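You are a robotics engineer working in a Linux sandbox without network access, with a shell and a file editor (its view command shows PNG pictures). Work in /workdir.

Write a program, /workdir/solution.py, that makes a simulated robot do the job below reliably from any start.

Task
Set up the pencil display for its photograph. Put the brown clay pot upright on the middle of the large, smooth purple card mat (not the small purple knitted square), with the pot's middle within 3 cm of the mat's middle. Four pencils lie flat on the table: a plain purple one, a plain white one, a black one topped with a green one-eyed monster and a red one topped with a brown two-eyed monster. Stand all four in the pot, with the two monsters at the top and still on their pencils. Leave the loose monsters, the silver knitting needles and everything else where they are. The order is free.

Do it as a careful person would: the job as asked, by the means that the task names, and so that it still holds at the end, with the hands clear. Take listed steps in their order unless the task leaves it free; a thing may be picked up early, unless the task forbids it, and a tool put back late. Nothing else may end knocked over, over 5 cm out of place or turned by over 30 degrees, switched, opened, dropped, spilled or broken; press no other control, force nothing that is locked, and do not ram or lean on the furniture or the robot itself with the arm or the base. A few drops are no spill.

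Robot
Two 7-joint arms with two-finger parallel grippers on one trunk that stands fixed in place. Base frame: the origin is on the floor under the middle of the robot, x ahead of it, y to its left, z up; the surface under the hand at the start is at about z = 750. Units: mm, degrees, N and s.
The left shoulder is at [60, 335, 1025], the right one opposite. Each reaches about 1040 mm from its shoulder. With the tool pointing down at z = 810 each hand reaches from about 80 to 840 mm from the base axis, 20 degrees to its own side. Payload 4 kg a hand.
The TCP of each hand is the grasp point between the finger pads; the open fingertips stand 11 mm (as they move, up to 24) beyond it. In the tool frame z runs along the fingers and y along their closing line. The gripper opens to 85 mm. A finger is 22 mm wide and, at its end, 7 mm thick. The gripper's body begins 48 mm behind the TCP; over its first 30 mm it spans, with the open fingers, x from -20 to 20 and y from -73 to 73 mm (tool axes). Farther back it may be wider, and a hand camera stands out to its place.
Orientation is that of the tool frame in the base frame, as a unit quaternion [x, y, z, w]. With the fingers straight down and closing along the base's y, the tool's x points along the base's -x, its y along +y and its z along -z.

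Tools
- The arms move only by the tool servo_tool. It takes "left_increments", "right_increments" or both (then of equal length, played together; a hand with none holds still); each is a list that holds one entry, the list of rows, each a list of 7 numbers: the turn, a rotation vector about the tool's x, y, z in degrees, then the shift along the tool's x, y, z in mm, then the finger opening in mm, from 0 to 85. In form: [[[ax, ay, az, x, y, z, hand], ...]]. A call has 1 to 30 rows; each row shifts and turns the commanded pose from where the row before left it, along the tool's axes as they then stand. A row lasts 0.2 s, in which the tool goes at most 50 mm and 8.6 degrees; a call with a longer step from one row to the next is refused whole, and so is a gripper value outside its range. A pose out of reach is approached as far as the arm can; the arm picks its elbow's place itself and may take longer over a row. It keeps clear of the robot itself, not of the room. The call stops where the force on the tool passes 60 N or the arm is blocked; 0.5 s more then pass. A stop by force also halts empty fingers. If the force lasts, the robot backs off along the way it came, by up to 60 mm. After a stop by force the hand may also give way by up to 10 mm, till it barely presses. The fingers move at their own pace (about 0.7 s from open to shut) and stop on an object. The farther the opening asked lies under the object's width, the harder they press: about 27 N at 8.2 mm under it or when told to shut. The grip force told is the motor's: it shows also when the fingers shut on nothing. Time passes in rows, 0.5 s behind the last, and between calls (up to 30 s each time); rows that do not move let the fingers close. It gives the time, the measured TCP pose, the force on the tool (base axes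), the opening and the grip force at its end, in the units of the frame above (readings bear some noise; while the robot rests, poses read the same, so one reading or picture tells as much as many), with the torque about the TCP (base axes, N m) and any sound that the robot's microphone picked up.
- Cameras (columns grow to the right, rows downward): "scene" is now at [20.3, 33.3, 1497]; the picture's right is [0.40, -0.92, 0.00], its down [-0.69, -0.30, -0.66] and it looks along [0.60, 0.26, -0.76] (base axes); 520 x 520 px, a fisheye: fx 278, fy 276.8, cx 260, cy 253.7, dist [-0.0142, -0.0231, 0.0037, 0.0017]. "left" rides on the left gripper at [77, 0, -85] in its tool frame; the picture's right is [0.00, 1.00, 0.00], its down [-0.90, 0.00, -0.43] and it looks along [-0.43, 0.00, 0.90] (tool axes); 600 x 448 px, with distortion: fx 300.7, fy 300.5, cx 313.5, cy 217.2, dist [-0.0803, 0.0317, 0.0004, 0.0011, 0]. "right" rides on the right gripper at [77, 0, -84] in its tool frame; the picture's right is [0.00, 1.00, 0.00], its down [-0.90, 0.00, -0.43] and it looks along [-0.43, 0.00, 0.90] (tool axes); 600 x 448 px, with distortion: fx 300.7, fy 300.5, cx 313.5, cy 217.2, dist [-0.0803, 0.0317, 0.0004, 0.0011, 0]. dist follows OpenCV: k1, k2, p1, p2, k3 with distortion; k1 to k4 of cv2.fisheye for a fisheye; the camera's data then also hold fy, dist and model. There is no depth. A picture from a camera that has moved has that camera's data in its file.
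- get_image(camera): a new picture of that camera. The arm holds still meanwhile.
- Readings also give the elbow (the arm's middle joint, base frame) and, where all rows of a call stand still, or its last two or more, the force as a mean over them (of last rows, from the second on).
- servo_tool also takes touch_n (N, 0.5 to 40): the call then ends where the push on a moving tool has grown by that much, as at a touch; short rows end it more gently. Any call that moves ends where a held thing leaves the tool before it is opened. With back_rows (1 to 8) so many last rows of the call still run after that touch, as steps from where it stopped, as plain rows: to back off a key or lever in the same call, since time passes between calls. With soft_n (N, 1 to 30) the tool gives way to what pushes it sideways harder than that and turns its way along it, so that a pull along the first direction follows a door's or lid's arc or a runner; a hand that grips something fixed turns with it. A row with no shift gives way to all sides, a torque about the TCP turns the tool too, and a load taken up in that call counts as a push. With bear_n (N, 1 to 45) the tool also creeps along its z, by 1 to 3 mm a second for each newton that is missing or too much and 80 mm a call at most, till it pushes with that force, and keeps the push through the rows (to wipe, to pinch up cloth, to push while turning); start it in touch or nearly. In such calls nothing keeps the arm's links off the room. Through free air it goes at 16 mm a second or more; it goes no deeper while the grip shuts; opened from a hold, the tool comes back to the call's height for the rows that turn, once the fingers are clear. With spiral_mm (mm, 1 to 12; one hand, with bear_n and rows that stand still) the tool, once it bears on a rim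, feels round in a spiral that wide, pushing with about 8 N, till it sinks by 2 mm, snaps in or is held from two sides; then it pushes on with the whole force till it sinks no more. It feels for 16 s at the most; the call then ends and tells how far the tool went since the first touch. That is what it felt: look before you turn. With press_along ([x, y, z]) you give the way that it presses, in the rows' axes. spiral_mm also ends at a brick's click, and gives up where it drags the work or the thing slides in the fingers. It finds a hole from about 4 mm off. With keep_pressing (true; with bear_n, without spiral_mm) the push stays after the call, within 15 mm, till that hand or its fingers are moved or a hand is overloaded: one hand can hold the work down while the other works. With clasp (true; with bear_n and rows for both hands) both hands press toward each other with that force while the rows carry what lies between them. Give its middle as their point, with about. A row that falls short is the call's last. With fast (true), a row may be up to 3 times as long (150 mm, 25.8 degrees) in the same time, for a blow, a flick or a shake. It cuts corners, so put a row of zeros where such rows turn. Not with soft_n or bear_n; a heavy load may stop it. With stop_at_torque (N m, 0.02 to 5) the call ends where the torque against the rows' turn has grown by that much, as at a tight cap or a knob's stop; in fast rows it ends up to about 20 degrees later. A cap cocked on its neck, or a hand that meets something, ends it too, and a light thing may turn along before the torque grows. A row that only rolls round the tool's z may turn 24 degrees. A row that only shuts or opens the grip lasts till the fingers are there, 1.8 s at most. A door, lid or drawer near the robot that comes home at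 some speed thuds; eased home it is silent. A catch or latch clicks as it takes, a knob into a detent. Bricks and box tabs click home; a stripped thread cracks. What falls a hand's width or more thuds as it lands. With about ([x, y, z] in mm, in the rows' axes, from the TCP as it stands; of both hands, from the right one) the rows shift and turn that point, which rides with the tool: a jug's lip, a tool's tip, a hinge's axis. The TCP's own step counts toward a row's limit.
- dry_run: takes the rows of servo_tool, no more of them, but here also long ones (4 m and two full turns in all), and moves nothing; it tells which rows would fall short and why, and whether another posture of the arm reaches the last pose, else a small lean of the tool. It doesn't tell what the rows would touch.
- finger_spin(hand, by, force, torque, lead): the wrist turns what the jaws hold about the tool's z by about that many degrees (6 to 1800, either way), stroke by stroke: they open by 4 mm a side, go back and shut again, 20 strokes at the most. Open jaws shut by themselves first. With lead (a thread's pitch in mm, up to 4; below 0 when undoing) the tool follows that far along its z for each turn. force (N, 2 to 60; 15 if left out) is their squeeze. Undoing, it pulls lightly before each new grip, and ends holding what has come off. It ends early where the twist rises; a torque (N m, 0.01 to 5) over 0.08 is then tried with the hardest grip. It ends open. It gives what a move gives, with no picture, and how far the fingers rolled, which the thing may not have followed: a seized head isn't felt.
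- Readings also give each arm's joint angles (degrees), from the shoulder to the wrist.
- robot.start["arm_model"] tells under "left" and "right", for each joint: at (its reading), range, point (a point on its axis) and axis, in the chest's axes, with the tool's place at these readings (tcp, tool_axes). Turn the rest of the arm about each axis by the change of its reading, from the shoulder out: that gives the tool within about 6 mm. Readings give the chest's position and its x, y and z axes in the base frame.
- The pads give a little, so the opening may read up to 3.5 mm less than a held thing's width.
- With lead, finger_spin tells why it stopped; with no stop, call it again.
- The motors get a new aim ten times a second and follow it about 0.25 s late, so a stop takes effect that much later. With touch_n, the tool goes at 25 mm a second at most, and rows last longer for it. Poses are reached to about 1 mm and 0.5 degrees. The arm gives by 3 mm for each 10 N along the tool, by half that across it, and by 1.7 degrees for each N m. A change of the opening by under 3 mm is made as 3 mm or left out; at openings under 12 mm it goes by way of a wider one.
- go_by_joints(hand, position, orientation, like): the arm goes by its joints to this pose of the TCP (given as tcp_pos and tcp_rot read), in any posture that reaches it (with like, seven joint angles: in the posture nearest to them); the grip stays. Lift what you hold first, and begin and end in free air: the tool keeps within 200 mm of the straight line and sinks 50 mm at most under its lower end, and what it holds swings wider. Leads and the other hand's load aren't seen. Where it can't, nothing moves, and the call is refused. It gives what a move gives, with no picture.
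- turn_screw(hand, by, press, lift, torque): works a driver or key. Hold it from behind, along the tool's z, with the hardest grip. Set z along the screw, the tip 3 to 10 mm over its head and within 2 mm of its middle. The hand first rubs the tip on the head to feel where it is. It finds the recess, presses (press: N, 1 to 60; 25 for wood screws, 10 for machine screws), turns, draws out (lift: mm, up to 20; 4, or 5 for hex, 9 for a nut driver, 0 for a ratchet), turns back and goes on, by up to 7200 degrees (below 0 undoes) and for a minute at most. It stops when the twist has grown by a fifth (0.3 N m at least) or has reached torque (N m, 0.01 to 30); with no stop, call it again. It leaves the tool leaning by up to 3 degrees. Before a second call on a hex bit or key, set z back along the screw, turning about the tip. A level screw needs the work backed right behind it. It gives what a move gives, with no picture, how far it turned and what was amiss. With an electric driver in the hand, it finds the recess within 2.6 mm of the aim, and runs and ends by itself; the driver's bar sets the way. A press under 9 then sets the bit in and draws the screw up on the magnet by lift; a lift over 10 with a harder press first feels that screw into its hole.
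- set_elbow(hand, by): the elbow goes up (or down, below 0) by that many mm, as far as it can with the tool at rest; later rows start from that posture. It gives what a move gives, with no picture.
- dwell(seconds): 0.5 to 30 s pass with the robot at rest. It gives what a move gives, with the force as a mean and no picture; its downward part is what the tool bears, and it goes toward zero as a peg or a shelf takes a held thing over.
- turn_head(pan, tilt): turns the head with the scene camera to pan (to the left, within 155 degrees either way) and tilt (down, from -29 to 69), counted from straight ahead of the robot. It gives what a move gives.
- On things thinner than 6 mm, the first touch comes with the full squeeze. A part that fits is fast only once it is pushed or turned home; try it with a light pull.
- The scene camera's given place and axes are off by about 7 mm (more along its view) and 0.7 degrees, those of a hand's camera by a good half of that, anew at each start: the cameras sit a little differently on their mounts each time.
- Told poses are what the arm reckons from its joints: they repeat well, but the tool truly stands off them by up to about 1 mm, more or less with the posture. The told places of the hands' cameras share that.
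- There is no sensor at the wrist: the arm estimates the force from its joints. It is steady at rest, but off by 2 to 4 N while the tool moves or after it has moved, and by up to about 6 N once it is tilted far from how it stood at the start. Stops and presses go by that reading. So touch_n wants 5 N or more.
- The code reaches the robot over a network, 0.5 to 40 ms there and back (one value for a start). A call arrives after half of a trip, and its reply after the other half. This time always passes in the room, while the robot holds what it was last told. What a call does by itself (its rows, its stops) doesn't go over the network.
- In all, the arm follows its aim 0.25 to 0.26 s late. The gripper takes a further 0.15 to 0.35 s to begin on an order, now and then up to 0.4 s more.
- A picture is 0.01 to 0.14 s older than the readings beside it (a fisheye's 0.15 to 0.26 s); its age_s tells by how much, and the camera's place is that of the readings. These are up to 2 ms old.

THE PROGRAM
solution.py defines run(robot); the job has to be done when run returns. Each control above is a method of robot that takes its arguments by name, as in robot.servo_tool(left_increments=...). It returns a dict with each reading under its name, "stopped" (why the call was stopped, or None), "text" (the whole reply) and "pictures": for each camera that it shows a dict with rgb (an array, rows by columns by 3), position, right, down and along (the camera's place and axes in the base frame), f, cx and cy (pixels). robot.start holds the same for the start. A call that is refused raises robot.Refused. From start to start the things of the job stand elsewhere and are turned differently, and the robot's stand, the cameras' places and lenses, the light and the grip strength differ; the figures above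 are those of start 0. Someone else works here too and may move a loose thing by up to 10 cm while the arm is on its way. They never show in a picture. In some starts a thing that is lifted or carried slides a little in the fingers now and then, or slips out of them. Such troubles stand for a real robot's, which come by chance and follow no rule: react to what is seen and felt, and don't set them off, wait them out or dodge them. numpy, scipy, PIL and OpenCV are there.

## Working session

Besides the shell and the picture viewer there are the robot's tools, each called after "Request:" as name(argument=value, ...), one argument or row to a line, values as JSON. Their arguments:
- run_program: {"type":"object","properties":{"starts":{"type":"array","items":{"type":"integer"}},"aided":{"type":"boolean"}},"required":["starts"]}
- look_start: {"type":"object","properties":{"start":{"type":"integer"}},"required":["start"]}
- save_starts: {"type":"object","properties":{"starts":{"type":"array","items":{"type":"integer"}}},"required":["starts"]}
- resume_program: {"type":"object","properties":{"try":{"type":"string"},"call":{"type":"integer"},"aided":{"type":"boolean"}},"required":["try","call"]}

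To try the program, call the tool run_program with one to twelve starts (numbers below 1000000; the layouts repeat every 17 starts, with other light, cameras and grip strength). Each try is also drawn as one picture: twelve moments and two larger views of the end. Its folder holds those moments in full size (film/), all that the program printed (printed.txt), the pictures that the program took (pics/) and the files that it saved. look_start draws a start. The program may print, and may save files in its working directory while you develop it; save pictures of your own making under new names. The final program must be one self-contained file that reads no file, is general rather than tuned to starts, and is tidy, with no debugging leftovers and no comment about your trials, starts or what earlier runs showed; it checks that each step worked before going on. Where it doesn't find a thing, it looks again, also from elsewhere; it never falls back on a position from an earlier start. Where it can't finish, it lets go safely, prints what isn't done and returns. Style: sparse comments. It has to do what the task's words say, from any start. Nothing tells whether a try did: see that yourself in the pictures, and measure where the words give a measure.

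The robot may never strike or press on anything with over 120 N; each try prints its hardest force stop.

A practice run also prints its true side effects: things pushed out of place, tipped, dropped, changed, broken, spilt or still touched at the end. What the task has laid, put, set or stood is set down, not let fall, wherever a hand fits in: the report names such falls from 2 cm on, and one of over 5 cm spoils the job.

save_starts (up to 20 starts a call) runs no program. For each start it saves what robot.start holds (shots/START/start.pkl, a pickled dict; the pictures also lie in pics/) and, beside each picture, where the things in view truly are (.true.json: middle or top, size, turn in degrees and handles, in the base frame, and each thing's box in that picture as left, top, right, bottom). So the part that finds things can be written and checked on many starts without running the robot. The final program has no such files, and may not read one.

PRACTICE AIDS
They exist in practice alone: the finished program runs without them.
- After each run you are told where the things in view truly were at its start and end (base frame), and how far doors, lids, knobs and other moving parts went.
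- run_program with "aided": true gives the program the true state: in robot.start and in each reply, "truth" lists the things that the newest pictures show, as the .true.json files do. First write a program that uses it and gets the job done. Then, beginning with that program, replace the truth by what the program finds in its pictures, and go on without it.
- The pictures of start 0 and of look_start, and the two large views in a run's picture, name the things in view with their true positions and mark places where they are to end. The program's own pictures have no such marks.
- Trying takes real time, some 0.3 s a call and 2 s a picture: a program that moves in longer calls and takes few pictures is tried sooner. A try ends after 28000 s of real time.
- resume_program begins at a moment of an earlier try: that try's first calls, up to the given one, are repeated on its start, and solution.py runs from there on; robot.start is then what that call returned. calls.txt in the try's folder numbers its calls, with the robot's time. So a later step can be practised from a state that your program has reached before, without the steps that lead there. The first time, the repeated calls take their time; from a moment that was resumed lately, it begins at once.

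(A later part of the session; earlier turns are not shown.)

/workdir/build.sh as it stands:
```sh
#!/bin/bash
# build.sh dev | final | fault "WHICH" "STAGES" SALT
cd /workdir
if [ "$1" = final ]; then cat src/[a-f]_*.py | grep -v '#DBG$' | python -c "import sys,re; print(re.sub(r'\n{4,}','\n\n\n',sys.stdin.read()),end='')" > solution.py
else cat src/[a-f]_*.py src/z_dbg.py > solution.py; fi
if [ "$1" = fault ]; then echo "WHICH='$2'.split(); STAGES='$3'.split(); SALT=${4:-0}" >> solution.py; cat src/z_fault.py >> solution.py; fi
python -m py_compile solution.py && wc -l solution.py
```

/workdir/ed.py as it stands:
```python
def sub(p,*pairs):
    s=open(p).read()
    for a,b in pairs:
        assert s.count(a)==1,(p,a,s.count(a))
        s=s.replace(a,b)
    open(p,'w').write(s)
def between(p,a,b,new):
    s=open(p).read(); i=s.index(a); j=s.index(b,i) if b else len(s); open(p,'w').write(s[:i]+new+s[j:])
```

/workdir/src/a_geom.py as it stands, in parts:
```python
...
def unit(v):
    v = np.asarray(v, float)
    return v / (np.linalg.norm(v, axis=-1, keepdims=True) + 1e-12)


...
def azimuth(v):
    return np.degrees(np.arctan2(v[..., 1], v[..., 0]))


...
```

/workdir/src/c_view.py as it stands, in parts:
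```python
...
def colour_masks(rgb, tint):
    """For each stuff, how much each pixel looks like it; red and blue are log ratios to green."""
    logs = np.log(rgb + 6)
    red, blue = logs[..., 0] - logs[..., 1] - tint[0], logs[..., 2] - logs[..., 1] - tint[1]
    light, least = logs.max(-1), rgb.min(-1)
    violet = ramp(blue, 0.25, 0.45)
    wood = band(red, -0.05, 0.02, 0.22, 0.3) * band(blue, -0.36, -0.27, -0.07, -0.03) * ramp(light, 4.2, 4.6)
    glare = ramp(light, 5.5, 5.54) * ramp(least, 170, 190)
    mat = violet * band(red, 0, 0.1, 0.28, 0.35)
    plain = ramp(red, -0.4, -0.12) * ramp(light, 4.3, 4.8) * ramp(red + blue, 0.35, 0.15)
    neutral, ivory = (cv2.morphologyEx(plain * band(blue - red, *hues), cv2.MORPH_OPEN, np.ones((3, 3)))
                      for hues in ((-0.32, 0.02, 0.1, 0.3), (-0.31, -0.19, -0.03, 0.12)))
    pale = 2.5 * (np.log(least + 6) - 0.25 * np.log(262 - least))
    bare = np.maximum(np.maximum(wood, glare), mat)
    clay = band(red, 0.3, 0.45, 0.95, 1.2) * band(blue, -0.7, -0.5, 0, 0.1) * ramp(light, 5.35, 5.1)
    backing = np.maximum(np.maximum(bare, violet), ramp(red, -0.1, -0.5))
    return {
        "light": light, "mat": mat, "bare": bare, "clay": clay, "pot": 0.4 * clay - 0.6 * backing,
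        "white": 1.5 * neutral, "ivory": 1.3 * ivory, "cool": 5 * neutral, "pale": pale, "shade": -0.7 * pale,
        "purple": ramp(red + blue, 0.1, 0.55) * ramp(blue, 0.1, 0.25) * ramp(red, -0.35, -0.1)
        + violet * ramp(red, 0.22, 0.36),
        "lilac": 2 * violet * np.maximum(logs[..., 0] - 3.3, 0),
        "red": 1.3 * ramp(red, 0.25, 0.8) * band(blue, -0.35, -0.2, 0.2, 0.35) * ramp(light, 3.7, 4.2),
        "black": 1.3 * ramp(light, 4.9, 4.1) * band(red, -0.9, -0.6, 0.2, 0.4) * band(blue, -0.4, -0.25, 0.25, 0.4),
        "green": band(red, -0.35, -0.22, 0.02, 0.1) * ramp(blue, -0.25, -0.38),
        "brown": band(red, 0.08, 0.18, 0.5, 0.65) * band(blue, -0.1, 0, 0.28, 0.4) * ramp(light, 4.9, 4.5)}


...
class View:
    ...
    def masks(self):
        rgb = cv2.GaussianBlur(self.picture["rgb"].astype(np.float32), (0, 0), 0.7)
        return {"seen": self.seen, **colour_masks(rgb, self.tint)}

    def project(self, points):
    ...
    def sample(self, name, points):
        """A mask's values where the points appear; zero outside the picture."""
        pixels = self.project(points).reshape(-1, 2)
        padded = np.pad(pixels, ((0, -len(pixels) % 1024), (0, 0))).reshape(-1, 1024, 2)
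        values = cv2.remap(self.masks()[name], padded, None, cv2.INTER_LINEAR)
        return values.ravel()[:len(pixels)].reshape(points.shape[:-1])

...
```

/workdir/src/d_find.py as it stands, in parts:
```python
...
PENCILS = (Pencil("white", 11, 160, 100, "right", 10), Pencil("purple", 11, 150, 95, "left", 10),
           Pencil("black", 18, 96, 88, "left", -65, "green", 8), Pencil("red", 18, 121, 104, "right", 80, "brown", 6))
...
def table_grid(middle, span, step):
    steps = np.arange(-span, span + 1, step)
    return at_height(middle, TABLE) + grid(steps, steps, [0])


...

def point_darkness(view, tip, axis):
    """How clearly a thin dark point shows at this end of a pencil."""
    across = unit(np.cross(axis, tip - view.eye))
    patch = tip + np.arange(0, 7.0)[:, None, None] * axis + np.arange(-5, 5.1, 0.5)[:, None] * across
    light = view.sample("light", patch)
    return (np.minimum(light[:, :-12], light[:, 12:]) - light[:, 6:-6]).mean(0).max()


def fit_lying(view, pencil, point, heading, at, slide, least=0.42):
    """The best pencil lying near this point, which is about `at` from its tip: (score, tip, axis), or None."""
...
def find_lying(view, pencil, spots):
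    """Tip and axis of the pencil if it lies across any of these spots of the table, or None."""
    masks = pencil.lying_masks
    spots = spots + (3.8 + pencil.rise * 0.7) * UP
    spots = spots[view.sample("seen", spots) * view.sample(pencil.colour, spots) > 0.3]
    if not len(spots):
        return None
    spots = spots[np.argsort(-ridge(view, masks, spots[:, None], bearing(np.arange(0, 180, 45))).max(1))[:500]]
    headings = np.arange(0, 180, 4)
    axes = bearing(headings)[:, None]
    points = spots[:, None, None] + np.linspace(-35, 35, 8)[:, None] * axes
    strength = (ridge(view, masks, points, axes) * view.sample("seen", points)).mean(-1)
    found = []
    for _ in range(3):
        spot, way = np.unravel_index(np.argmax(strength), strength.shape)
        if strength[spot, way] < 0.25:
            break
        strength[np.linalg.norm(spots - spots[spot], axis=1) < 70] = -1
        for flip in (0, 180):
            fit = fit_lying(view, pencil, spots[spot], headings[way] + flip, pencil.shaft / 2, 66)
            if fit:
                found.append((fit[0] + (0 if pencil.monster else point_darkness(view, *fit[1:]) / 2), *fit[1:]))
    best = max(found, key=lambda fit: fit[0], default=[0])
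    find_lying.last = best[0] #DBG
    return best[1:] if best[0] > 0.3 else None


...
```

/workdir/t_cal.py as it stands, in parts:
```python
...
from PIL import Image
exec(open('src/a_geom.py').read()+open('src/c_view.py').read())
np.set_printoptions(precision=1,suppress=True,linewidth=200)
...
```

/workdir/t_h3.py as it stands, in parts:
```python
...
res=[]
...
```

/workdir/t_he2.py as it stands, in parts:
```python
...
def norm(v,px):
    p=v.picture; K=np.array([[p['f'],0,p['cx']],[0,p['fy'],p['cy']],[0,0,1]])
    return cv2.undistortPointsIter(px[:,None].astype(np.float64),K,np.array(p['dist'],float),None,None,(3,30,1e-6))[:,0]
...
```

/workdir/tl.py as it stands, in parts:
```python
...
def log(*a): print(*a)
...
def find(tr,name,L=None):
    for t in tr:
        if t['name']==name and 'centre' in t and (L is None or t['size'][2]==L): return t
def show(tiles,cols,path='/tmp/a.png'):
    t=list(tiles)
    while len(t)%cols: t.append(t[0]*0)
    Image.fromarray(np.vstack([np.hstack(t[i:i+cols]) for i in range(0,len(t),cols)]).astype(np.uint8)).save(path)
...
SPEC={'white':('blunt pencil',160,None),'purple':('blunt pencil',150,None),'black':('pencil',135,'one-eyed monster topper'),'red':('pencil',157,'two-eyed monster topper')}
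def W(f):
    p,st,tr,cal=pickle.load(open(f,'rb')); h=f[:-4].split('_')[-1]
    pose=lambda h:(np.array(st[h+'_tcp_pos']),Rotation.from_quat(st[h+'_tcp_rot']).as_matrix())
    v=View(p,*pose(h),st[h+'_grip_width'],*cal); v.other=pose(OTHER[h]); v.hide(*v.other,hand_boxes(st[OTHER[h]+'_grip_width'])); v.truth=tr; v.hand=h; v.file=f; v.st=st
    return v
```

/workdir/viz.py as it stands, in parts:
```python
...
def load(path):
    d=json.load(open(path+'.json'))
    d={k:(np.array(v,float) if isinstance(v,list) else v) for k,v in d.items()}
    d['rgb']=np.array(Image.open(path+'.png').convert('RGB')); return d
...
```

View /tmp/a.png

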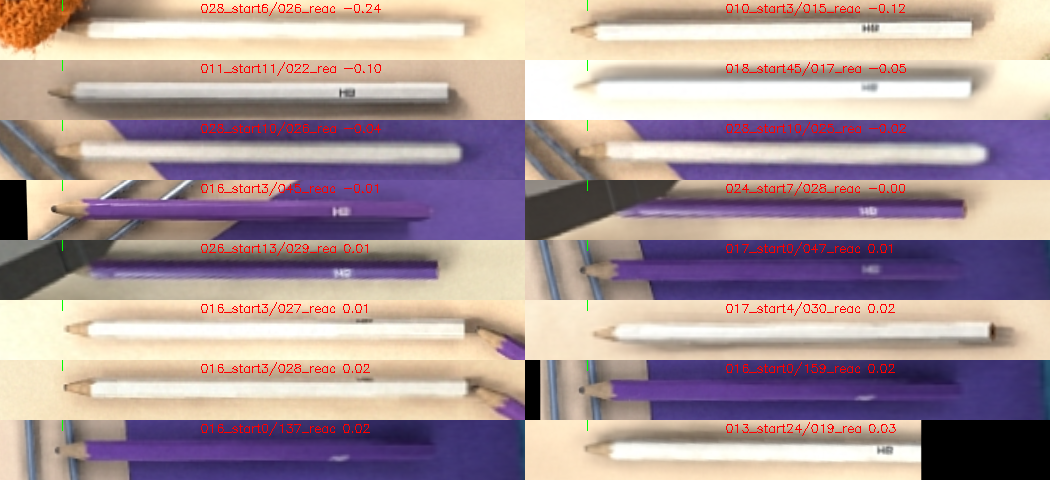

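```bash
cd /workdir && cat > t_end3.py <<'EOF'
from tl import *
out=pickle.load(open('/tmp/ends.pkl','rb'))
P=[]
for f,c,fits,err,e,t in out:
    v=W(f); m=v.masks()
    rgb=cv2.GaussianBlur(v.picture["rgb"].astype(np.float32),(0,0),0.7); L=np.log(rgb+6)
    m['warm']=L[...,0]-L[...,2]
    good=int(np.argmin(np.abs(err))); row=[]
    for i in (good,1-good):
        _,tip,axis=fits[i]
        across=unit(np.cross(axis,tip-v.eye))
        patch=tip+np.arange(-4,12.0)[:,None,None]*axis+np.arange(-7,7.1,0.5)[:,None]*across
        row.append([v.sample(k,patch) for k in('warm','light','seen')])
    P.append(row)
pickle.dump(np.array(P),open('/tmp/P.pkl','wb'))
EOF
python t_end3.py; cat > t_end4.py <<'EOF'
import pickle,numpy as np,itertools
out=pickle.load(open('/tmp/ends.pkl','rb')); F=pickle.load(open('/tmp/F.pkl','rb')); P=pickle.load(open('/tmp/P.pkl','rb'))
fit=F[...,0]; res=[]
for (a,b),g,k,base,w in itertools.product([(0,7),(0,9),(-2,9),(-2,7),(1,9)],[6,8],[0,0.25,0.5,1],[0,0.03,0.06],[0.5,1,2]):
    Q=P[:,:,:,a+4:b+4,8-g:29-8+g]
    def st(x): return np.maximum(x[...,g:-g]-np.maximum(x[...,:-2*g],x[...,2*g:]),0)
    s=((st(Q[:,:,0])+k*st(-Q[:,:,1])-base)*Q[:,:,2,:,g:-g]).mean(2).max(-1)
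    s=fit+w*s; d=s[:,0]-s[:,1]
    res.append(((d<=0).sum(),(d<0.02*w).sum(),(a,b),g,k,base,w,[(out[i][0][5:20],round(float(d[i]),2)) for i in np.argsort(d)[:6]]))
res.sort(key=lambda r:2*r[0]+r[1])
for r in res[:14]: print(*r)
EOF
python t_end4.py
```

```text
0 2 (0, 7) 8 0.25 0.03 2 [('024_start7/028_', 0.0), ('026_start13/029', 0.02), ('016_start3/028_', 0.04), ('010_start3/015_', 0.04), ('020_start52/027', 0.05), ('028_start10/026', 0.05)]
0 2 (0, 7) 8 0.25 0.06 2 [('024_start7/028_', 0.0), ('026_start13/029', 0.02), ('016_start3/028_', 0.04), ('010_start3/015_', 0.04), ('024_start4/027_', 0.05), ('028_start10/026', 0.05)]
0 5 (0, 7) 6 0.5 0.03 2 [('028_start10/025', 0.0), ('016_start3/028_', 0.01), ('024_start7/028_', 0.02), ('028_start10/026', 0.02), ('026_start13/029', 0.02), ('020_start52/027', 0.05)]
0 5 (-2, 7) 6 0.25 0.03 2 [('010_start3/015_', 0.0), ('028_start10/025', 0.01), ('026_start13/029', 0.02), ('024_start7/028_', 0.02), ('028_start10/026', 0.04), ('028_start6/026_', 0.04)]
0 5 (-2, 7) 8 0.25 0.03 2 [('024_start7/028_', 0.01), ('026_start13/029', 0.01), ('016_start3/028_', 0.02), ('010_start3/015_', 0.03), ('016_start3/027_', 0.03), ('020_start52/027', 0.05)]
0 6 (0, 7) 6 0.25 0.03 2 [('028_start10/025', 0.01), ('024_start7/028_', 0.02), ('026_start13/029', 0.02), ('010_start3/015_', 0.02), ('011_start11/022', 0.03), ('028_start10/026', 0.04)]
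0 6 (0, 7) 6 0.5 0.03 1 [('028_start10/025', 0.0), ('016_start3/028_', 0.0), ('024_start7/028_', 0.01), ('028_start10/026', 0.01), ('026_start13/029', 0.01), ('010_start3/015_', 0.02)]
0 6 (0, 7) 6 0.5 0.06 2 [('028_start10/025', 0.0), ('016_start3/028_', 0.01), ('024_start7/028_', 0.02), ('028_start10/026', 0.02), ('026_start13/029', 0.02), ('024_start4/027_', 0.04)]
1 4 (0, 7) 8 0.25 0.03 1 [('010_start3/015_', -0.01), ('024_start7/028_', 0.0), ('026_start13/029', 0.01), ('011_start11/022', 0.01), ('016_start3/028_', 0.02), ('020_start52/027', 0.02)]
1 4 (0, 7) 8 0.25 0.06 1 [('010_start3/015_', -0.01), ('024_start7/028_', 0.0), ('026_start13/029', 0.01), ('011_start11/022', 0.01), ('016_start3/028_', 0.02), ('024_start4/027_', 0.02)]
0 6 (-2, 7) 8 0.25 0.06 2 [('024_start4/027_', 0.01), ('026_start13/029', 0.01), ('016_start3/028_', 0.02), ('024_start7/028_', 0.02), ('010_start3/015_', 0.03), ('016_start3/027_', 0.03)]
0 7 (0, 7) 6 0.5 0.06 1 [('028_start10/025', 0.0), ('016_start3/028_', 0.0), ('024_start7/028_', 0.01), ('028_start10/026', 0.01), ('026_start13/029', 0.01), ('010_start3/015_', 0.02)]
1 5 (0, 7) 8 0.25 0 2 [('020_start52/027', -0.01), ('020_start58/027', 0.0), ('024_start7/028_', 0.0), ('023_start2015/0', 0.01), ('026_start13/029', 0.02), ('016_start3/028_', 0.04)]
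1 5 (-2, 7) 8 0 0.03 2 [('028_start6/026_', -0.02), ('010_start3/015_', 0.01), ('026_start13/029', 0.01), ('024_start7/028_', 0.01), ('024_start4/027_', 0.04), ('020_start52/027', 0.05)]
```

```bash
cd /workdir && cat > /tmp/e.py <<'EOF'
import sys; sys.path.insert(0,'/workdir')
from ed import sub
sub('src/d_find.py',
('''def point_darkness(view, tip, axis):
    """How clearly a thin dark point shows at this end of a pencil."""
    across = unit(np.cross(axis, tip - view.eye))
    patch = tip + np.arange(0, 7.0)[:, None, None] * axis + np.arange(-5, 5.1, 0.5)[:, None] * across
    light = view.sample("light", patch)
    return (np.minimum(light[:, :-12], light[:, 12:]) - light[:, 6:-6]).mean(0).max()
''','''def pointedness(view, tip, axis):
    """How clearly a wooden cone, warmer or darker than its ground, shows at this end of a pencil."""
    across = unit(np.cross(axis, tip - view.eye))
    patch = tip + np.arange(0, 7.0)[:, None, None] * axis + np.arange(-7, 7.1, 0.5)[:, None] * across
    looks = np.array([2 * view.sample("warm", patch), -0.5 * view.sample("light", patch)])
    stripe = np.maximum(looks[..., 8:-8] - np.maximum(looks[..., :-16], looks[..., 16:]), 0).sum(0)
    return ((stripe - 0.06) * view.sample("seen", patch[:, 8:-8])).mean(0).max()
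'''),
('''        for flip in (0, 180):
            fit = fit_lying(view, pencil, spots[spot], headings[way] + flip, pencil.shaft / 2, 66)
            if fit:
                found.append((fit[0] + (0 if pencil.monster else point_darkness(view, *fit[1:]) / 2), *fit[1:]))
''','''        fits = [fit_lying(view, pencil, spots[spot], headings[way] + flip, pencil.shaft / 2, 66) for flip in (0, 180)]
        found += sorted(filter(None, fits),
                        key=lambda fit: fit[0] + (0 if pencil.monster else pointedness(view, *fit[1:])))[-1:]
'''))
sub('src/c_view.py',
('''        "light": light, "mat": mat, "bare": bare, "clay": clay, "pot": 0.4 * clay - 0.6 * backing,
        "white"''','''        "light": light, "warm": red - blue, "mat": mat, "bare": bare, "clay": clay, "pot": 0.4 * clay - 0.6 * backing,
        "white"'''))
EOF
python /tmp/e.py && cat > t_end6.py <<'EOF'
from tl import *
import importlib.util
sp=importlib.util.spec_from_file_location('old','bak/final_v9.py'); old=importlib.util.module_from_spec(sp); sys.modules['old']=old; sp.loader.exec_module(old)
from collections import Counter
C=Counter()
fs=sorted(glob.glob('runs/01[2-9]*/*reach_pencil*.pkl')+glob.glob('runs/02*/*reach_pencil*.pkl')+glob.glob('runs/01[79]*/*overview*.pkl')+glob.glob('runs/02*/*overview*.pkl'))
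fs=[f for f in fs if '016_start0' not in f][int(sys.argv[1])::2]
for f in fs:
    v=W(f); kind=f.split('/')[-1].split('_')[1]
    for p,po in zip(PENCILS[:2],old.PENCILS[:2]):
        t=find(v.truth,*SPEC[p.colour][:2]); c=np.array(t['centre']) if t and t['centre'][2]<760 else None
        if kind=='reach':
            if c is None or np.linalg.norm((c-v.tcp)[:2])>130: continue
            spots=table_grid(v.tcp,220,3)
        else: spots=table_grid(v.eye+[100,0,0],420,3)
        spots=spots[(spots[:,0]>220)&(spots[:,0]<940)]
        r=[]
        for fn,q in((old.find_lying,po),(find_lying,p)):
            l=fn(v,q,spots)
            if l is None: r.append('none'); continue
            if c is None: r.append('false'); continue
            d=l[0]+l[1]*p.shaft/2-c; a=d@l[1]; s=np.linalg.norm((d-a*l[1])[:2])
            r.append('false' if s>15 or abs(a)>80 else 'ok' if abs(a)<8 else 'along')
        C[kind,p.colour,*r]+=1
        if r[0]!=r[1] and r[1]!='ok': print(f,p.colour,r,round(float(find_lying.last),2))
for k in sorted(C): print(k,C[k])
EOF
(OMP_NUM_THREADS=1 python t_end6.py 0 > /tmp/o0 &  OMP_NUM_THREADS=1 python t_end6.py 1 > /tmp/o1; wait); cat /tmp/o0 /tmp/o1
```

```text
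runs/017_start4/002_overview_right.pkl white ['false', 'none'] 0.25
runs/017_start4/052_overview_left.pkl purple ['none', 'along'] 0.31
runs/019_start48/097_overview_right.pkl white ['false', 'none'] 0.28
runs/019_start49/003_overview_right.pkl purple ['ok', 'along'] 0.31
runs/020_start55/003_overview_right.pkl purple ['ok', 'none'] 0.28
runs/021_start66/016_reach_pencil_right.pkl white ['ok', 'along'] 0.73
runs/021_start72/003_overview_right.pkl purple ['ok', 'none'] 0.26
runs/026_start1/166_overview_right.pkl white ['false', 'none'] 0.29
runs/026_start13/058_overview_right.pkl white ['false', 'none'] 0.28
runs/026_start4/002_overview_right.pkl white ['false', 'none'] 0.23
runs/026_start4/125_overview_right.pkl white ['false', 'none'] 0.27
('overview', 'purple', 'along', 'along') 1
('overview', 'purple', 'along', 'ok') 7
('overview', 'purple', 'false', 'false') 22
('overview', 'purple', 'none', 'along') 1
('overview', 'purple', 'none', 'none') 84
('overview', 'purple', 'ok', 'along') 1
('overview', 'purple', 'ok', 'none') 2
('overview', 'purple', 'ok', 'ok') 66
('overview', 'white', 'along', 'ok') 3
('overview', 'white', 'false', 'false') 18
('overview', 'white', 'false', 'none') 6
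('overview', 'white', 'none', 'none') 124
('overview', 'white', 'ok', 'ok') 33
('reach', 'purple', 'along', 'ok') 8
('reach', 'purple', 'ok', 'ok') 58
('reach', 'white', 'along', 'ok') 4
('reach', 'white', 'none', 'none') 1
('reach', 'white', 'ok', 'along') 1
('reach', 'white', 'ok', 'ok') 61
runs/021_start66/003_overview_right.pkl purple ['none', 'along'] 0.31
runs/021_start72/002_overview_right.pkl white ['false', 'none'] 0.22
runs/024_start12/053_overview_right.pkl white ['false', 'none'] 0.23
runs/026_start3/054_overview_right.pkl white ['false', 'none'] 0.3
runs/026_start4/003_overview_right.pkl purple ['none', 'along'] 0.31
runs/027_start1/052_overview_right.pkl white ['false', 'none'] 0.28
('overview', 'purple', 'along', 'along') 2
('overview', 'purple', 'along', 'ok') 7
('overview', 'purple', 'false', 'false') 25
('overview', 'purple', 'none', 'along') 2
('overview', 'purple', 'none', 'none') 89
('overview', 'purple', 'ok', 'ok') 66
('overview', 'white', 'along', 'along') 2
('overview', 'white', 'false', 'false') 20
('overview', 'white', 'false', 'none') 4
('overview', 'white', 'none', 'none') 129
('overview', 'white', 'ok', 'ok') 36
('reach', 'purple', 'along', 'ok') 6
('reach', 'purple', 'ok', 'ok') 69
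('reach', 'white', 'along', 'ok') 2
('reach', 'white', 'ok', 'ok') 57
```

```bash
cd /workdir && cat > /tmp/t.py <<'EOF'
import sys; sys.path.insert(0,'/workdir')
from tl import *
v=W('runs/021_start66/016_reach_pencil_right.pkl'); p=PENCILS[0]
c=np.array(find(v.truth,*SPEC[p.colour][:2])['centre'])
l=find_lying(v,p,table_grid(v.tcp,220,3)); print(c,l,l[0]+l[1]*80-c)
for fl in(0,180):
    x=fit_lying(v,p,c,azimuth(l[1])+fl,80,18); print(x,round(pointedness(v,*x[1:]),3),x[1]+x[2]*80-c)
im=v.picture['rgb'].copy(); cv2.circle(im,tuple(v.project(l[0]).astype(int).tolist()),3,(255,0,0)); show([im],1)
EOF
python /tmp/t.py
```

```text
[ 440. -190.  754.] (array([439.5, -98.7, 753.8]), array([-0., -1.,  0.])) [-0.5 11.3 -0.2]
(np.float32(0.73065925), array([439.5, -99. , 753.8]), array([-0., -1.,  0.])) -0.046 [-0.5 11.  -0.2]
(np.float32(0.7301393), array([ 439.5, -270. ,  753.8]), array([0., 1., 0.])) 0.24 [-0.5  0.  -0.2]
```

View /tmp/a.png

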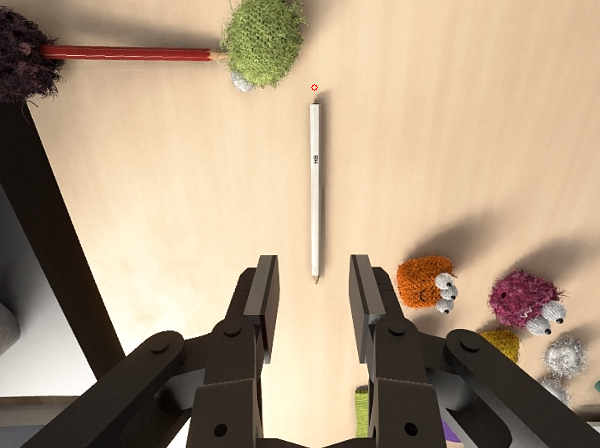

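```bash
cd /workdir && cat > /tmp/e.py <<'EOF'
import sys; sys.path.insert(0,'/workdir')
from ed import sub
sub('src/d_find.py',
('''    return ((stripe - 0.06) * view.sample("seen", patch[:, 8:-8])).mean(0).max()
''','''    return np.tanh(5 * ((stripe - 0.06) * view.sample("seen", patch[:, 8:-8])).mean(0).max())
'''),
('''        found += sorted(filter(None, fits),
                        key=lambda fit: fit[0] + (0 if pencil.monster else pointedness(view, *fit[1:])))[-1:]
    best = max(found, key=lambda fit: fit[0], default=[0])
    find_lying.last = best[0] #DBG
    return best[1:] if best[0] > 0.3 else None
''','''        found += [(score + (0 if pencil.monster else pointedness(view, tip, axis) / 5), (tip, axis))
                  for score, tip, axis in filter(None, fits) if score > 0.3]
    find_lying.last = max([fit[0] for fit in found], default=0) #DBG
    return max(found, key=lambda fit: fit[0], default=(0, None))[1]
'''))
EOF
python /tmp/e.py; (OMP_NUM_THREADS=1 python t_end6.py 0 > /tmp/o0 &  OMP_NUM_THREADS=1 python t_end6.py 1 > /tmp/o1; wait); cat /tmp/o0 /tmp/o1 | grep -v "'false', 'none'\]"
```

```text
runs/017_start4/052_overview_left.pkl purple ['none', 'along'] 0.51
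runs/019_start49/003_overview_right.pkl purple ['ok', 'along'] 0.31
runs/020_start55/003_overview_right.pkl purple ['ok', 'none'] 0.0
runs/021_start72/003_overview_right.pkl purple ['ok', 'none'] 0.0
('overview', 'purple', 'along', 'along') 1
('overview', 'purple', 'along', 'ok') 7
('overview', 'purple', 'false', 'false') 22
('overview', 'purple', 'none', 'along') 1
('overview', 'purple', 'none', 'none') 84
('overview', 'purple', 'ok', 'along') 1
('overview', 'purple', 'ok', 'none') 2
('overview', 'purple', 'ok', 'ok') 66
('overview', 'white', 'along', 'ok') 3
('overview', 'white', 'false', 'false') 19
('overview', 'white', 'false', 'none') 5
('overview', 'white', 'none', 'none') 124
('overview', 'white', 'ok', 'ok') 33
('reach', 'purple', 'along', 'ok') 8
('reach', 'purple', 'ok', 'ok') 58
('reach', 'white', 'along', 'ok') 4
('reach', 'white', 'none', 'none') 1
('reach', 'white', 'ok', 'ok') 62
runs/021_start66/003_overview_right.pkl purple ['none', 'along'] 0.31
runs/026_start4/003_overview_right.pkl purple ['none', 'along'] 0.31
('overview', 'purple', 'along', 'along') 2
('overview', 'purple', 'along', 'ok') 7
('overview', 'purple', 'false', 'false') 25
('overview', 'purple', 'none', 'along') 2
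('overview', 'purple', 'none', 'none') 89
('overview', 'purple', 'ok', 'ok') 66
('overview', 'white', 'along', 'along') 2
('overview', 'white', 'false', 'false') 20
('overview', 'white', 'false', 'none') 4
('overview', 'white', 'none', 'none') 129
('overview', 'white', 'ok', 'ok') 36
('reach', 'purple', 'along', 'ok') 6
('reach', 'purple', 'ok', 'ok') 69
('reach', 'white', 'along', 'ok') 2
('reach', 'white', 'ok', 'ok') 57
```

```bash
cd /workdir && grep "^WHICH" runs/028_start6/solution.py; W=$(grep "^WHICH" runs/028_start6/solution.py); mkdir -p bak/v10 && cp src/*.py bak/v10/; ./build.sh dev; echo "$W" >> solution.py; cat src/z_fault.py >> solution.py; python -m py_compile solution.py; tail -45 solution.py
```

```text
WHICH='white purple'.split(); STAGES='lift mid'.split(); SALT=9
1366 solution.py
    log(f'  look {_N[0]} {st} {hand} t{self.rig.state["time"]:.0f}',s)
    return v
Job.look=look
def _wrap(name):
    f=getattr(Job,name)
    def wrapped(self,*a):
        log('>',name,*[getattr(x,'colour',x) for x in a if isinstance(x,(str,Pencil))],'t%.0f'%self.rig.state['time'],'cpu%.0f'%time.process_time(),'rss%d'%(resource.getrusage(0).ru_maxrss/1024))
        r=f(self,*a)
        if name in('inspect','place_pot','locate_mat'): log('   = mat',self.mat,'pot',self.pot,[(p.colour,round(float(azimuth(l[1]))),round(float(np.degrees(np.arccos(l[1][2]))))) for p,l in self.standing.items()])
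        return r
    setattr(Job,name,wrapped)
for _n in('locate_mat','locate_pot','place_pot','inspect','move_pencil','stand','withdraw','lay_down','finish'): _wrap(_n)

_see=Job.see_held
def see_held(self,hand,pencil):
    r=_see(self,hand,pencil); tr=self.rig.state.get('truth'); t=tr and _find(tr,*SPEC[pencil.colour])
    if t:
        p,f=self.rig.pose(hand)
        log('   helderr',pencil.colour,(np.array(t['centre'])-p)@f-self.held[0]-self.held[1]*SPEC[pencil.colour][1]/2,'tilt%.0f'%(t['tilt']-np.degrees(np.arccos((f@self.held[1])[2]))),'held',*self.held,r)
    return r
Job.see_held=see_held
WHICH='white purple'.split(); STAGES='lift mid'.split(); SALT=9

# practice only: drops each pencil once, at a chosen stage
_F={}; _stand=Job.stand; _see2=Job.see_held; _follow=Rig.follow
def _drop(rig,hand,why):
    log('   INJECT',why,rig.pose(hand)[0])
    rig.rows(hand,[[0,0,0,0,0,0,24]]*3); rig.rows(hand,[[0,0,0,0,0,0,0]]*3); _F['now']=None
def stand(self,hand,pencil):
    rng=_F.setdefault('rng',np.random.default_rng(int(abs(self.rig.robot.start['right_tcp_pos'][1])*10)+SALT))
    _F['now']=None
    if pencil not in _F and pencil.colour in WHICH:
        _F[pencil]=1; _F['now']=rng.choice(STAGES); _F['n']=0; _F['hand']=hand
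    return _stand(self,hand,pencil)
def see_held2(self,hand,pencil):
    _F['n']=_F.get('n',0)+1
    if _F.get('now')==['','before','over','in'][min(_F['n'],3)]: _drop(self.rig,hand,pencil.colour+' '+_F['now'])
    return _see2(self,hand,pencil)
def follow(self,hand,route,pose):
    if _F.get('now') in('lift','mid') and hand==_F['hand']:
        if _F['now']=='mid' and len(route)>1:
            q=route[(len(route)-1)//2]; _follow(self,hand,route[:(len(route)+1)//2],[v[0] for v in self.arms[hand].forward(q)[:2]])
        _drop(self,hand,_F['now']); raise Trouble('injected drop')
    return _follow(self,hand,route,pose)
Job.stand=stand; Job.see_held=see_held2; Rig.follow=follow
```

Request:
run_program(
  starts=[6,10,3,13],
  aided=true,
)

```text
start 6: the program ran to its end; ended at 467 s after 275 calls; force stops 0; side effects: none; picture: runs/029_start6/film.png
truly, at the start (base frame, mm): clay pot middle [562.0, -28.0, 783.0], turned -128.0 degrees; display mat middle [836.0, 0.0, 751.0], turned -90.0 degrees; blunt pencil middle [520.0, 115.0, 754.0], turned -90.0 degrees; clay pot top [562.0, -28.0, 755.0], turned -128.0 degrees; blunt pencil middle [440.0, -140.0, 754.0], turned -90.0 degrees; pencil middle [413.0, 36.0, 761.0], turned -14.0 degrees; pencil middle [309.0, -25.0, 759.0], turned -92.0 degrees; three-eyed monster topper middle [538.0, -211.0, 771.0], turned -76.0 degrees; row counter button middle [560.0, 235.0, 774.0], slid to -0.0 (shut 0.0, open 4.0); eyeless monster topper middle [535.0, -309.0, 766.0], turned -98.0 degrees; shaggy monster topper middle [638.0, -235.0, 773.0], turned -110.0 degrees; row counter middle [570.0, 235.0, 761.0], turned -90.0 degrees; eyeless monster topper middle [629.0, -306.0, 766.0], turned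 -80.0 degrees; yarn strand middle [634.0, 145.0, 751.0]; yarn oddment middle [520.0, 300.0, 766.0], turned -90.0 degrees; one-eyed monster topper middle [403.0, -26.0, 765.0], turned -14.0 degrees
truly, at the end (base frame, mm): clay pot middle [838.0, 1.0, 784.0], turned -125.0 degrees; display mat middle [836.0, 0.0, 751.0], turned -90.0 degrees; blunt pencil middle [856.0, 17.0, 821.0], turned -22.0 degrees; clay pot top [838.0, 1.0, 756.0], turned -125.0 degrees; blunt pencil middle [864.0, 3.0, 826.0], turned 155.0 degrees; pencil middle [840.0, -16.0, 812.0], turned -27.0 degrees; pencil middle [838.0, 25.0, 822.0], turned 141.0 degrees; knitting mill crank middle [590.0, 431.0, 918.0], turned to 0.0 degrees (shut 0.0, open 360.0); needle ring middle [590.0, 545.0, 901.0], turned to 0.0 degrees (shut 0.0, open 360.0); yarn oddment middle [520.0, 300.0, 766.0], turned -90.0 degrees; eyeless monster topper middle [535.0, -309.0, 766.0], turned -98.0 degrees; yarn oddment middle [580.0, 312.0, 766.0], turned -40.0 degrees; knitted square middle [526.0, -434.0, 753.0], its own corners [[487.0, -381.0, 754.0], [494.0, -482.0, 753.0], [563.0, -487.0, 753.0], [556.0, -387.0, 753.0]], 100% lying open; three-eyed monster topper middle [538.0, -211.0, 771.0], turned -76.0 degrees; row counter middle [570.0, 235.0, 761.0], turned -90.0 degrees; eyeless monster topper middle [629.0, -306.0, 766.0], turned -80.0 degrees
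truly, parts that move: row counter button slides from 0 (shut) to 4 (open) mm: -0 at the start, -0 to -0 on the way, -0 at the end; knitting mill crank turns from 0 (shut) to 360 (open) degrees: 0 at the start, 0 to 0 on the way, 0 at the end; needle ring turns from 0 (shut) to 360 (open) degrees: 0 at the start, 0 to 0 on the way, 0 at the end; counter reset button slides from 0 (shut) to 4 (open) mm: -0 at the start, -0 to -0 on the way, -0 at the end
Looking again: injected drop
Looking again: the purple pencil is not in the fingers
Looking again: the purple pencil is not in the fingers
Looking again: injected drop
The display is set up.

start 10: the program ran to its end; ended at 466 s after 266 calls; force stops 0; side effects: none; picture: runs/029_start10/film.png
truly, at the start (base frame, mm): clay pot middle [625.0, -92.0, 783.0], turned 49.0 degrees; display mat middle [836.0, 0.0, 751.0], turned -90.0 degrees; blunt pencil middle [520.0, 115.0, 754.0], turned -90.0 degrees; clay pot top [625.0, -92.0, 755.0], turned 49.0 degrees; blunt pencil middle [440.0, -140.0, 754.0], turned -90.0 degrees; pencil middle [413.0, 36.0, 761.0], turned -14.0 degrees; pencil middle [309.0, -25.0, 759.0], turned -92.0 degrees; eyeless monster topper middle [535.0, -309.0, 766.0], turned -98.0 degrees; three-eyed monster topper middle [538.0, -211.0, 771.0], turned -76.0 degrees; eyeless monster topper middle [629.0, -306.0, 766.0], turned -80.0 degrees; shaggy monster topper middle [638.0, -235.0, 773.0], turned -110.0 degrees; row counter button middle [560.0, 235.0, 774.0], slid to -0.0 (shut 0.0, open 4.0); knitting mill crank middle [590.0, 431.0, 918.0], turned to 0.0 degrees (shut 0.0, open 360.0); knitted square middle [526.0, -434.0, 753.0], its own corners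 [[487.0, -381.0, 754.0], [494.0, -482.0, 753.0], [563.0, -487.0, 753.0], [556.0, -387.0, 753.0]], 100% lying open; row counter middle [570.0, 235.0, 761.0], turned -90.0 degrees; yarn oddment middle [520.0, 300.0, 766.0], turned -90.0 degrees
truly, at the end (base frame, mm): clay pot middle [842.0, 1.0, 784.0], turned 46.0 degrees; display mat middle [836.0, 0.0, 751.0], turned -90.0 degrees; blunt pencil middle [853.0, 23.0, 824.0], turned -115.0 degrees; clay pot top [842.0, 1.0, 756.0], turned 46.0 degrees; blunt pencil middle [861.0, 19.0, 824.0], turned 107.0 degrees; pencil middle [856.0, -11.0, 813.0], turned 17.0 degrees; pencil middle [838.0, 26.0, 823.0], turned 126.0 degrees; knitting mill crank middle [590.0, 431.0, 918.0], turned to 0.0 degrees (shut 0.0, open 360.0); needle ring middle [590.0, 545.0, 901.0], turned to 0.0 degrees (shut 0.0, open 360.0); yarn oddment middle [520.0, 300.0, 766.0], turned -90.0 degrees; eyeless monster topper middle [535.0, -309.0, 766.0], turned -98.0 degrees; yarn oddment middle [580.0, 312.0, 766.0], turned -40.0 degrees; knitted square middle [526.0, -434.0, 753.0], its own corners [[487.0, -381.0, 754.0], [494.0, -482.0, 753.0], [563.0, -487.0, 753.0], [556.0, -387.0, 753.0]], 100% lying open; three-eyed monster topper middle [538.0, -211.0, 771.0], turned -76.0 degrees; row counter middle [570.0, 235.0, 761.0], turned -90.0 degrees; eyeless monster topper middle [629.0, -306.0, 766.0], turned -80.0 degrees
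truly, parts that move: row counter button slides from 0 (shut) to 4 (open) mm: -0 at the start, -0 to -0 on the way, -0 at the end; knitting mill crank turns from 0 (shut) to 360 (open) degrees: 0 at the start, 0 to 0 on the way, 0 at the end; needle ring turns from 0 (shut) to 360 (open) degrees: 0 at the start, 0 to 0 on the way, 0 at the end
Looking again: injected drop
Looking again: the white pencil is no longer where it was
Looking again: the white pencil is no longer where it was
Looking again: the white pencil is no longer where it was
Looking again: the white pencil sits badly in the fingers
Looking again: injected drop
The display is set up.

start 3: the program ran to its end; ended at 834 s after 622 calls; force stops 0; side effects: blunt purple was dropped, not set down; picture: runs/029_start3/film.png
truly, at the start (base frame, mm): clay pot middle [692.0, -107.0, 783.0], turned 175.0 degrees; display mat middle [886.0, -50.0, 751.0], turned -90.0 degrees; blunt pencil middle [570.0, 65.0, 754.0], turned -90.0 degrees; clay pot top [692.0, -107.0, 755.0], turned 175.0 degrees; blunt pencil middle [490.0, -190.0, 754.0], turned -90.0 degrees; pencil middle [463.0, -14.0, 761.0], turned -14.0 degrees; pencil middle [359.0, -75.0, 759.0], turned -92.0 degrees; row counter button middle [610.0, 185.0, 774.0], slid to -0.0 (shut 0.0, open 4.0); three-eyed monster topper middle [588.0, -261.0, 771.0], turned -76.0 degrees; row counter middle [620.0, 185.0, 761.0], turned -90.0 degrees; yarn oddment middle [570.0, 250.0, 766.0], turned -90.0 degrees; one-eyed monster topper middle [453.0, -76.0, 765.0], turned -14.0 degrees; eyeless monster topper middle [585.0, -359.0, 766.0], turned -98.0 degrees; yarn strand middle [684.0, 95.0, 751.0]; yarn oddment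 middle [630.0, 262.0, 766.0], turned -40.0 degrees; knitting mill crank middle [640.0, 381.0, 918.0], turned to 0.0 degrees (shut 0.0, open 360.0)
truly, at the end (base frame, mm): clay pot middle [892.0, -48.0, 784.0], turned 176.0 degrees; display mat middle [887.0, -51.0, 751.0], turned -90.0 degrees; blunt pencil middle [883.0, 38.0, 755.0], turned -68.0 degrees; clay pot top [892.0, -48.0, 756.0], turned 176.0 degrees; blunt pencil middle [917.0, -45.0, 825.0], turned -21.0 degrees; pencil middle [894.0, -68.0, 814.0], turned -55.0 degrees; pencil middle [902.0, -25.0, 823.0], turned 98.0 degrees; knitting mill crank middle [640.0, 381.0, 918.0], turned to 0.0 degrees (shut 0.0, open 360.0); needle ring middle [640.0, 495.0, 901.0], turned to 0.0 degrees (shut 0.0, open 360.0); eyeless monster topper middle [585.0, -359.0, 766.0], turned -98.0 degrees; yarn oddment middle [570.0, 250.0, 766.0], turned -90.0 degrees; three-eyed monster topper middle [588.0, -261.0, 771.0], turned -76.0 degrees; yarn oddment middle [630.0, 262.0, 766.0], turned -40.0 degrees; knitted square middle [576.0, -484.0, 753.0], its own corners [[537.0, -431.0, 754.0], [544.0, -532.0, 753.0], [613.0, -537.0, 753.0], [606.0, -437.0, 753.0]], 100% lying open; eyeless monster topper middle [679.0, -356.0, 766.0], turned -80.0 degrees; row counter middle [620.0, 185.0, 761.0], turned -90.0 degrees
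truly, parts that move: row counter button slides from 0 (shut) to 4 (open) mm: -0 at the start, -0 to -0 on the way, -0 at the end; knitting mill crank turns from 0 (shut) to 360 (open) degrees: 0 at the start, 0 to 0 on the way, 0 at the end; needle ring turns from 0 (shut) to 360 (open) degrees: 0 at the start, 0 to 0 on the way, 0 at the end
Looking again: injected drop
Looking again: the white pencil sits badly in the fingers
Looking again: injected drop
Looking again: the purple pencil is no longer where it was
Looking again: the purple pencil is no longer where it was
Looking again: the purple pencil is no longer where it was
Looking again: the purple pencil is no longer where it was
Looking again: the purple pencil is no longer where it was
Not done: the purple pencil is not in the pot

start 13: the program ran to its end; ended at 451 s after 251 calls; force stops 0; side effects: none; picture: runs/029_start13/film.png
truly, at the start (base frame, mm): clay pot middle [542.0, -69.0, 783.0], turned 137.0 degrees; display mat middle [836.0, 0.0, 751.0], turned -90.0 degrees; blunt pencil middle [520.0, 115.0, 754.0], turned -90.0 degrees; clay pot top [542.0, -69.0, 755.0], turned 137.0 degrees; blunt pencil middle [440.0, -140.0, 754.0], turned -90.0 degrees; pencil middle [413.0, 36.0, 761.0], turned -14.0 degrees; pencil middle [309.0, -25.0, 759.0], turned -92.0 degrees; row counter button middle [560.0, 235.0, 774.0], slid to -0.0 (shut 0.0, open 4.0); row counter middle [570.0, 235.0, 761.0], turned -90.0 degrees; three-eyed monster topper middle [538.0, -211.0, 771.0], turned -76.0 degrees; yarn oddment middle [520.0, 300.0, 766.0], turned -90.0 degrees; yarn strand middle [634.0, 145.0, 751.0]; eyeless monster topper middle [535.0, -309.0, 766.0],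 turned -98.0 degrees; yarn oddment middle [580.0, 312.0, 766.0], turned -40.0 degrees; knitting mill crank middle [590.0, 431.0, 918.0], turned to 0.0 degrees (shut 0.0, open 360.0); shaggy monster topper middle [638.0, -235.0, 773.0], turned -110.0 degrees
truly, at the end (base frame, mm): clay pot middle [842.0, 3.0, 784.0], turned 138.0 degrees; display mat middle [836.0, 0.0, 751.0], turned -90.0 degrees; blunt pencil middle [856.0, 22.0, 823.0], turned -10.0 degrees; clay pot top [842.0, 3.0, 756.0], turned 138.0 degrees; blunt pencil middle [863.0, 16.0, 824.0], turned -72.0 degrees; pencil middle [856.0, -9.0, 813.0], turned 24.0 degrees; pencil middle [837.0, 27.0, 823.0], turned 128.0 degrees; knitting mill crank middle [590.0, 431.0, 918.0], turned to 0.0 degrees (shut 0.0, open 360.0); needle ring middle [590.0, 545.0, 901.0], turned to 0.0 degrees (shut 0.0, open 360.0); yarn oddment middle [520.0, 300.0, 766.0], turned -90.0 degrees; eyeless monster topper middle [535.0, -309.0, 766.0], turned -98.0 degrees; yarn oddment middle [580.0, 312.0, 766.0], turned -40.0 degrees; knitted square middle [526.0, -434.0, 753.0], its own corners [[487.0, -381.0, 754.0], [494.0, -482.0, 753.0], [563.0, -487.0, 753.0], [556.0, -387.0, 753.0]], 100% lying open; three-eyed monster topper middle [538.0, -211.0, 771.0], turned -76.0 degrees; row counter middle [570.0, 235.0, 761.0], turned -90.0 degrees; eyeless monster topper middle [629.0, -306.0, 766.0], turned -80.0 degrees
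truly, parts that move: row counter button slides from 0 (shut) to 4 (open) mm: -0 at the start, -0 to -0 on the way, -0 at the end; knitting mill crank turns from 0 (shut) to 360 (open) degrees: 0 at the start, 0 to 0 on the way, 0 at the end; needle ring turns from 0 (shut) to 360 (open) degrees: 0 at the start, 0 to 0 on the way, 0 at the end
Looking again: injected drop
Looking again: injected drop
Looking again: the purple pencil sits badly in the fingers
The display is set up.
```

```bash
cd /workdir && python sm.py 029; grep -n "" runs/029_start3/log.txt | sed 's/ black(.*//' | cut -c1-170 | awk '/INJECT/{n++} n>=2' | head -70
```

```text
029_start3    t834  we:7/32/z825 pe:96/90/z755 bk:-84/32/z814 rd:67/32/z823 | 54:INJECT mid  | 55:cted drop | 58:MOVE white [ 490 -190  754]>[812 -41 757] | 80:white pencil sits badly in the fingers | 81:lay | 87:MOVE white [812 -41 757]>[ 517 -105  754] | 142:INJECT mid  | 143:cted drop | 146:MOVE purple [570  65 754]>[882  39 755] | 224:purple pencil is no longer where it was | 305:purple pencil is no longer where it was | 372:purple pencil is no longer where it was | 453:purple pencil is no longer where it was | 527:purple pencil is no longer where it was
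029_start6    t468  we:4/30/z826 pe:42/32/z821 bk:-83/35/z812 rd:90/34/z822 | 14:MOVE pot [562 -28 783]>[501 -71 783] | 63:INJECT lift  | 64:cted drop | 67:MOVE white [ 440 -140  754]>[ 434 -160  754] | 119:stopped in row 10 (left hand): the held thing left the tool; the com | 120:purple pencil is not in the fingers | 123:MOVE purple [520 115 754]>[501 103 754] | 137:stopped in row 4 (left hand): the held thing left the tool; the comm | 138:purple pencil is not in the fingers | 158:INJECT mid  | 159:cted drop | 162:MOVE purple [510 104 754]>[726  22 758]
029_start10    t466  we:43/32/z824 pe:63/27/z824 bk:-41/34/z813 rd:99/36/z823 | 56:INJECT mid  | 57:cted drop | 60:MOVE white [ 440 -140  754]>[757  23 757] | 64:white pencil is no longer where it was | 71:white pencil is no longer where it was | 78:white pencil is no longer where it was | 98:white pencil sits badly in the fingers | 99:lay | 105:MOVE white [757  23 757]>[493 -62 754] | 112:MOVE white [493 -62 754]>[434 -62 754] | 169:INJECT lift  | 170:cted drop
029_start13    t451  we:32/33/z824 pe:54/27/z823 bk:-41/33/z813 rd:102/34/z823 | 58:INJECT lift  | 59:cted drop | 107:MOVE purple [520 115 754]>[520 168 754] | 117:INJECT mid  | 118:cted drop | 121:MOVE purple [520 168 754]>[807  51 755] | 140:purple pencil sits badly in the fingers | 141:lay | 147:MOVE purple [808  51 755]>[500  57 754]
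143:   INJECT mid [777.3  24.6 950.4]
144:TROUBLE injected drop
145:> move_pencil purple t253 cpu9 rss287
146:   t259 left travel [ 342.   40. 1041.] 2 [ 26.  11. -33.  98.  18.  67. -64.] dq1 far285
147:  look 41 overview left t259  pot(887,-47,784)/0 white(910,-37,822)/35 purple(882,39,755)/90
148:   t261 left travel [ 562.   40. 1041.] 1 [ 17.  34. -31.  67.  26.  75. -47.] dq1 far150
149:  look 42 overview left t261  pot(887,-47,784)/0 white(910,-37,822)/35 purple(882,39,755)/90
150:   t264 left travel [ 620.   40. 1026.] 1 [ 15.  30. -37.  92.  69.  50. -85.] dq1 far130
151:  look 43 overview left t264  pot(887,-47,784)/0 white(910,-37,822)/35 purple(882,39,755)/90
152:   plan cost 19.8 best 19.2
153:   t271 left travel [858.  47. 895.] 2 [ 16.  69. -36.  32.  53.  59. -59.] dq1 far171
154:  look 44 reach_pencil left t271  pot(887,-47,784)/0 white(910,-37,822)/35 purple(882,39,755)/90
155:   plan cost 19.0 best 19.0
156:  look 45 descend left t275  pot(887,-47,784)/0 white(910,-37,822)/35 purple(882,39,755)/90
157:   descend 55 (0.64, 0.89, 1.0) [0. 0. 0.]
158:  look 46 descend left t277  pot(887,-47,784)/0 white(910,-37,822)/35 purple(882,39,755)/90
159:   descend 16 (0.62, 0.9, 0.95) [-0.4  0.9  0. ]
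160:   stopped: stopped in row 4 (left hand): the force on the tool changed by as much as was asked; the c
161:   touch [-0.1 -1.1  5. ]
162:  look 47 descend left t280  pot(887,-47,784)/0 white(910,-37,822)/35 purple(882,39,755)/90
163:   descend 0 (0.58, 0.89, 0.91) [ 0.2 -0.5  0. ]
164:  look 48 reach_pencil left t282  pot(887,-47,784)/0 white(910,-37,822)/35 purple(882,39,755)/90
165:   plan cost 18.0 best 18.0
166:  look 49 descend left t286  pot(887,-47,784)/0 white(910,-37,822)/35 purple(882,39,755)/90
167:   descend 55 (0.63, 0.88, 1.0) [0. 0. 0.]
168:  look 50 descend left t288  pot(887,-47,784)/0 white(910,-37,822)/35 purple(882,39,755)/90
169:   descend 16 (0.64, 0.89, 1.0) [0. 0. 0.]
170:   stopped: stopped in row 5 (left hand): the force on the tool changed by as much as was asked; the c
171:   touch [ 0.1 -0.8  4.5]
172:  look 51 descend left t291  pot(887,-47,784)/0 white(910,-38,822)/35 purple(882,39,755)/90
173:   descend 0 (0.59, 0.89, 0.91) [-0.2  0.5  0. ]
174:  look 52 reach_pencil left t293  pot(887,-47,784)/0 white(910,-38,822)/35 purple(882,39,755)/90
175:   plan cost 18.9 best 18.9
176:  look 53 descend left t296  pot(887,-47,784)/0 white(910,-38,822)/35 purple(882,39,755)/90
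177:   descend 55 (0.64, 0.89, 1.0) [-0.2  0.5  0. ]
178:  look 54 descend left t298  pot(887,-47,784)/0 white(910,-38,822)/35 purple(882,39,755)/90
179:   descend 16 (0.61, 0.89, 0.95) [-0.2  0.5  0. ]
180:   stopped: stopped in row 4 (left hand): the force on the tool changed by as much as was asked; the c
181:   touch [0.3 0.5 4.8]
182:  look 55 descend left t301  pot(887,-47,784)/0 white(910,-38,822)/35 purple(882,39,755)/90
183:   descend 0 (0.57, 0.87, 0.91) [0. 0. 0.]
184:  look 56 reach_pencil left t303  pot(887,-47,784)/0 white(910,-38,822)/35 purple(882,39,755)/90
185:   plan cost 18.6 best 18.6
186:  look 57 descend left t307  pot(887,-47,784)/0 white(910,-38,822)/35 purple(882,39,755)/90
187:   descend 55 (0.63, 0.88, 1.0) [-0.2  0.5  0. ]
188:  look 58 descend left t309  pot(887,-47,784)/0 white(910,-38,822)/35 purple(882,39,755)/90
189:   descend 16 (0.64, 0.89, 1.0) [ 0.2 -0.5  0. ]
190:   stopped: stopped in row 4 (left hand): the force on the tool changed by as much as was asked; the c
191:   touch [ 0.5 -0.3  4.6]
192:  look 59 descend left t312  pot(887,-47,784)/0 white(910,-38,822)/35 purple(882,39,755)/90
193:   descend 0 (0.57, 0.88, 0.91) [-0.2  0.5  0. ]
194:  look 60 reach_pencil left t314  pot(887,-47,784)/0 white(910,-38,822)/35 purple(882,39,755)/90
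195:   plan cost 18.8 best 18.8
196:  look 61 descend left t318  pot(887,-47,784)/0 white(910,-38,822)/35 purple(882,39,755)/90
197:   descend 55 (0.64, 0.89, 1.0) [-0.2  0.5  0. ]
198:  look 62 descend left t320  pot(887,-47,784)/0 white(910,-38,822)/35 purple(882,39,755)/90
199:   descend 16 (0.64, 0.89, 1.0) [0. 0. 0.]
200:   stopped: stopped in row 4 (left hand): the force on the tool changed by as much as was asked; the c
201:   touch [1.1 0.5 4.9]
202:  look 63 descend left t323  pot(887,-47,784)/0 white(910,-38,822)/35 purple(882,39,755)/90
203:   descend 0 (0.56, 0.86, 0.91) [-0.2  0.5  0. ]
204:  look 64 reach_pencil left t325  pot(887,-47,784)/0 white(910,-38,822)/35 purple(882,39,755)/90
205:   plan cost 19.3 best 19.3
206:  look 65 descend left t328  pot(887,-47,784)/0 white(910,-38,822)/35 purple(882,39,755)/90
207:   descend 55 (0.64, 0.89, 1.0) [-0.4  0.9  0. ]
208:  look 66 descend left t330  pot(887,-47,784)/0 white(910,-38,822)/35 purple(882,39,755)/90
209:   descend 16 (0.63, 0.88, 1.0) [-0.2  0.5  0. ]
210:   stopped: stopped in row 4 (left hand): the force on the tool changed by as much as was asked; the c
211:   touch [-0.  -0.1  5. ]
212:  look 67 descend left t333  pot(887,-48,784)/0 white(910,-38,822)/35 purple(882,39,755)/90
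```

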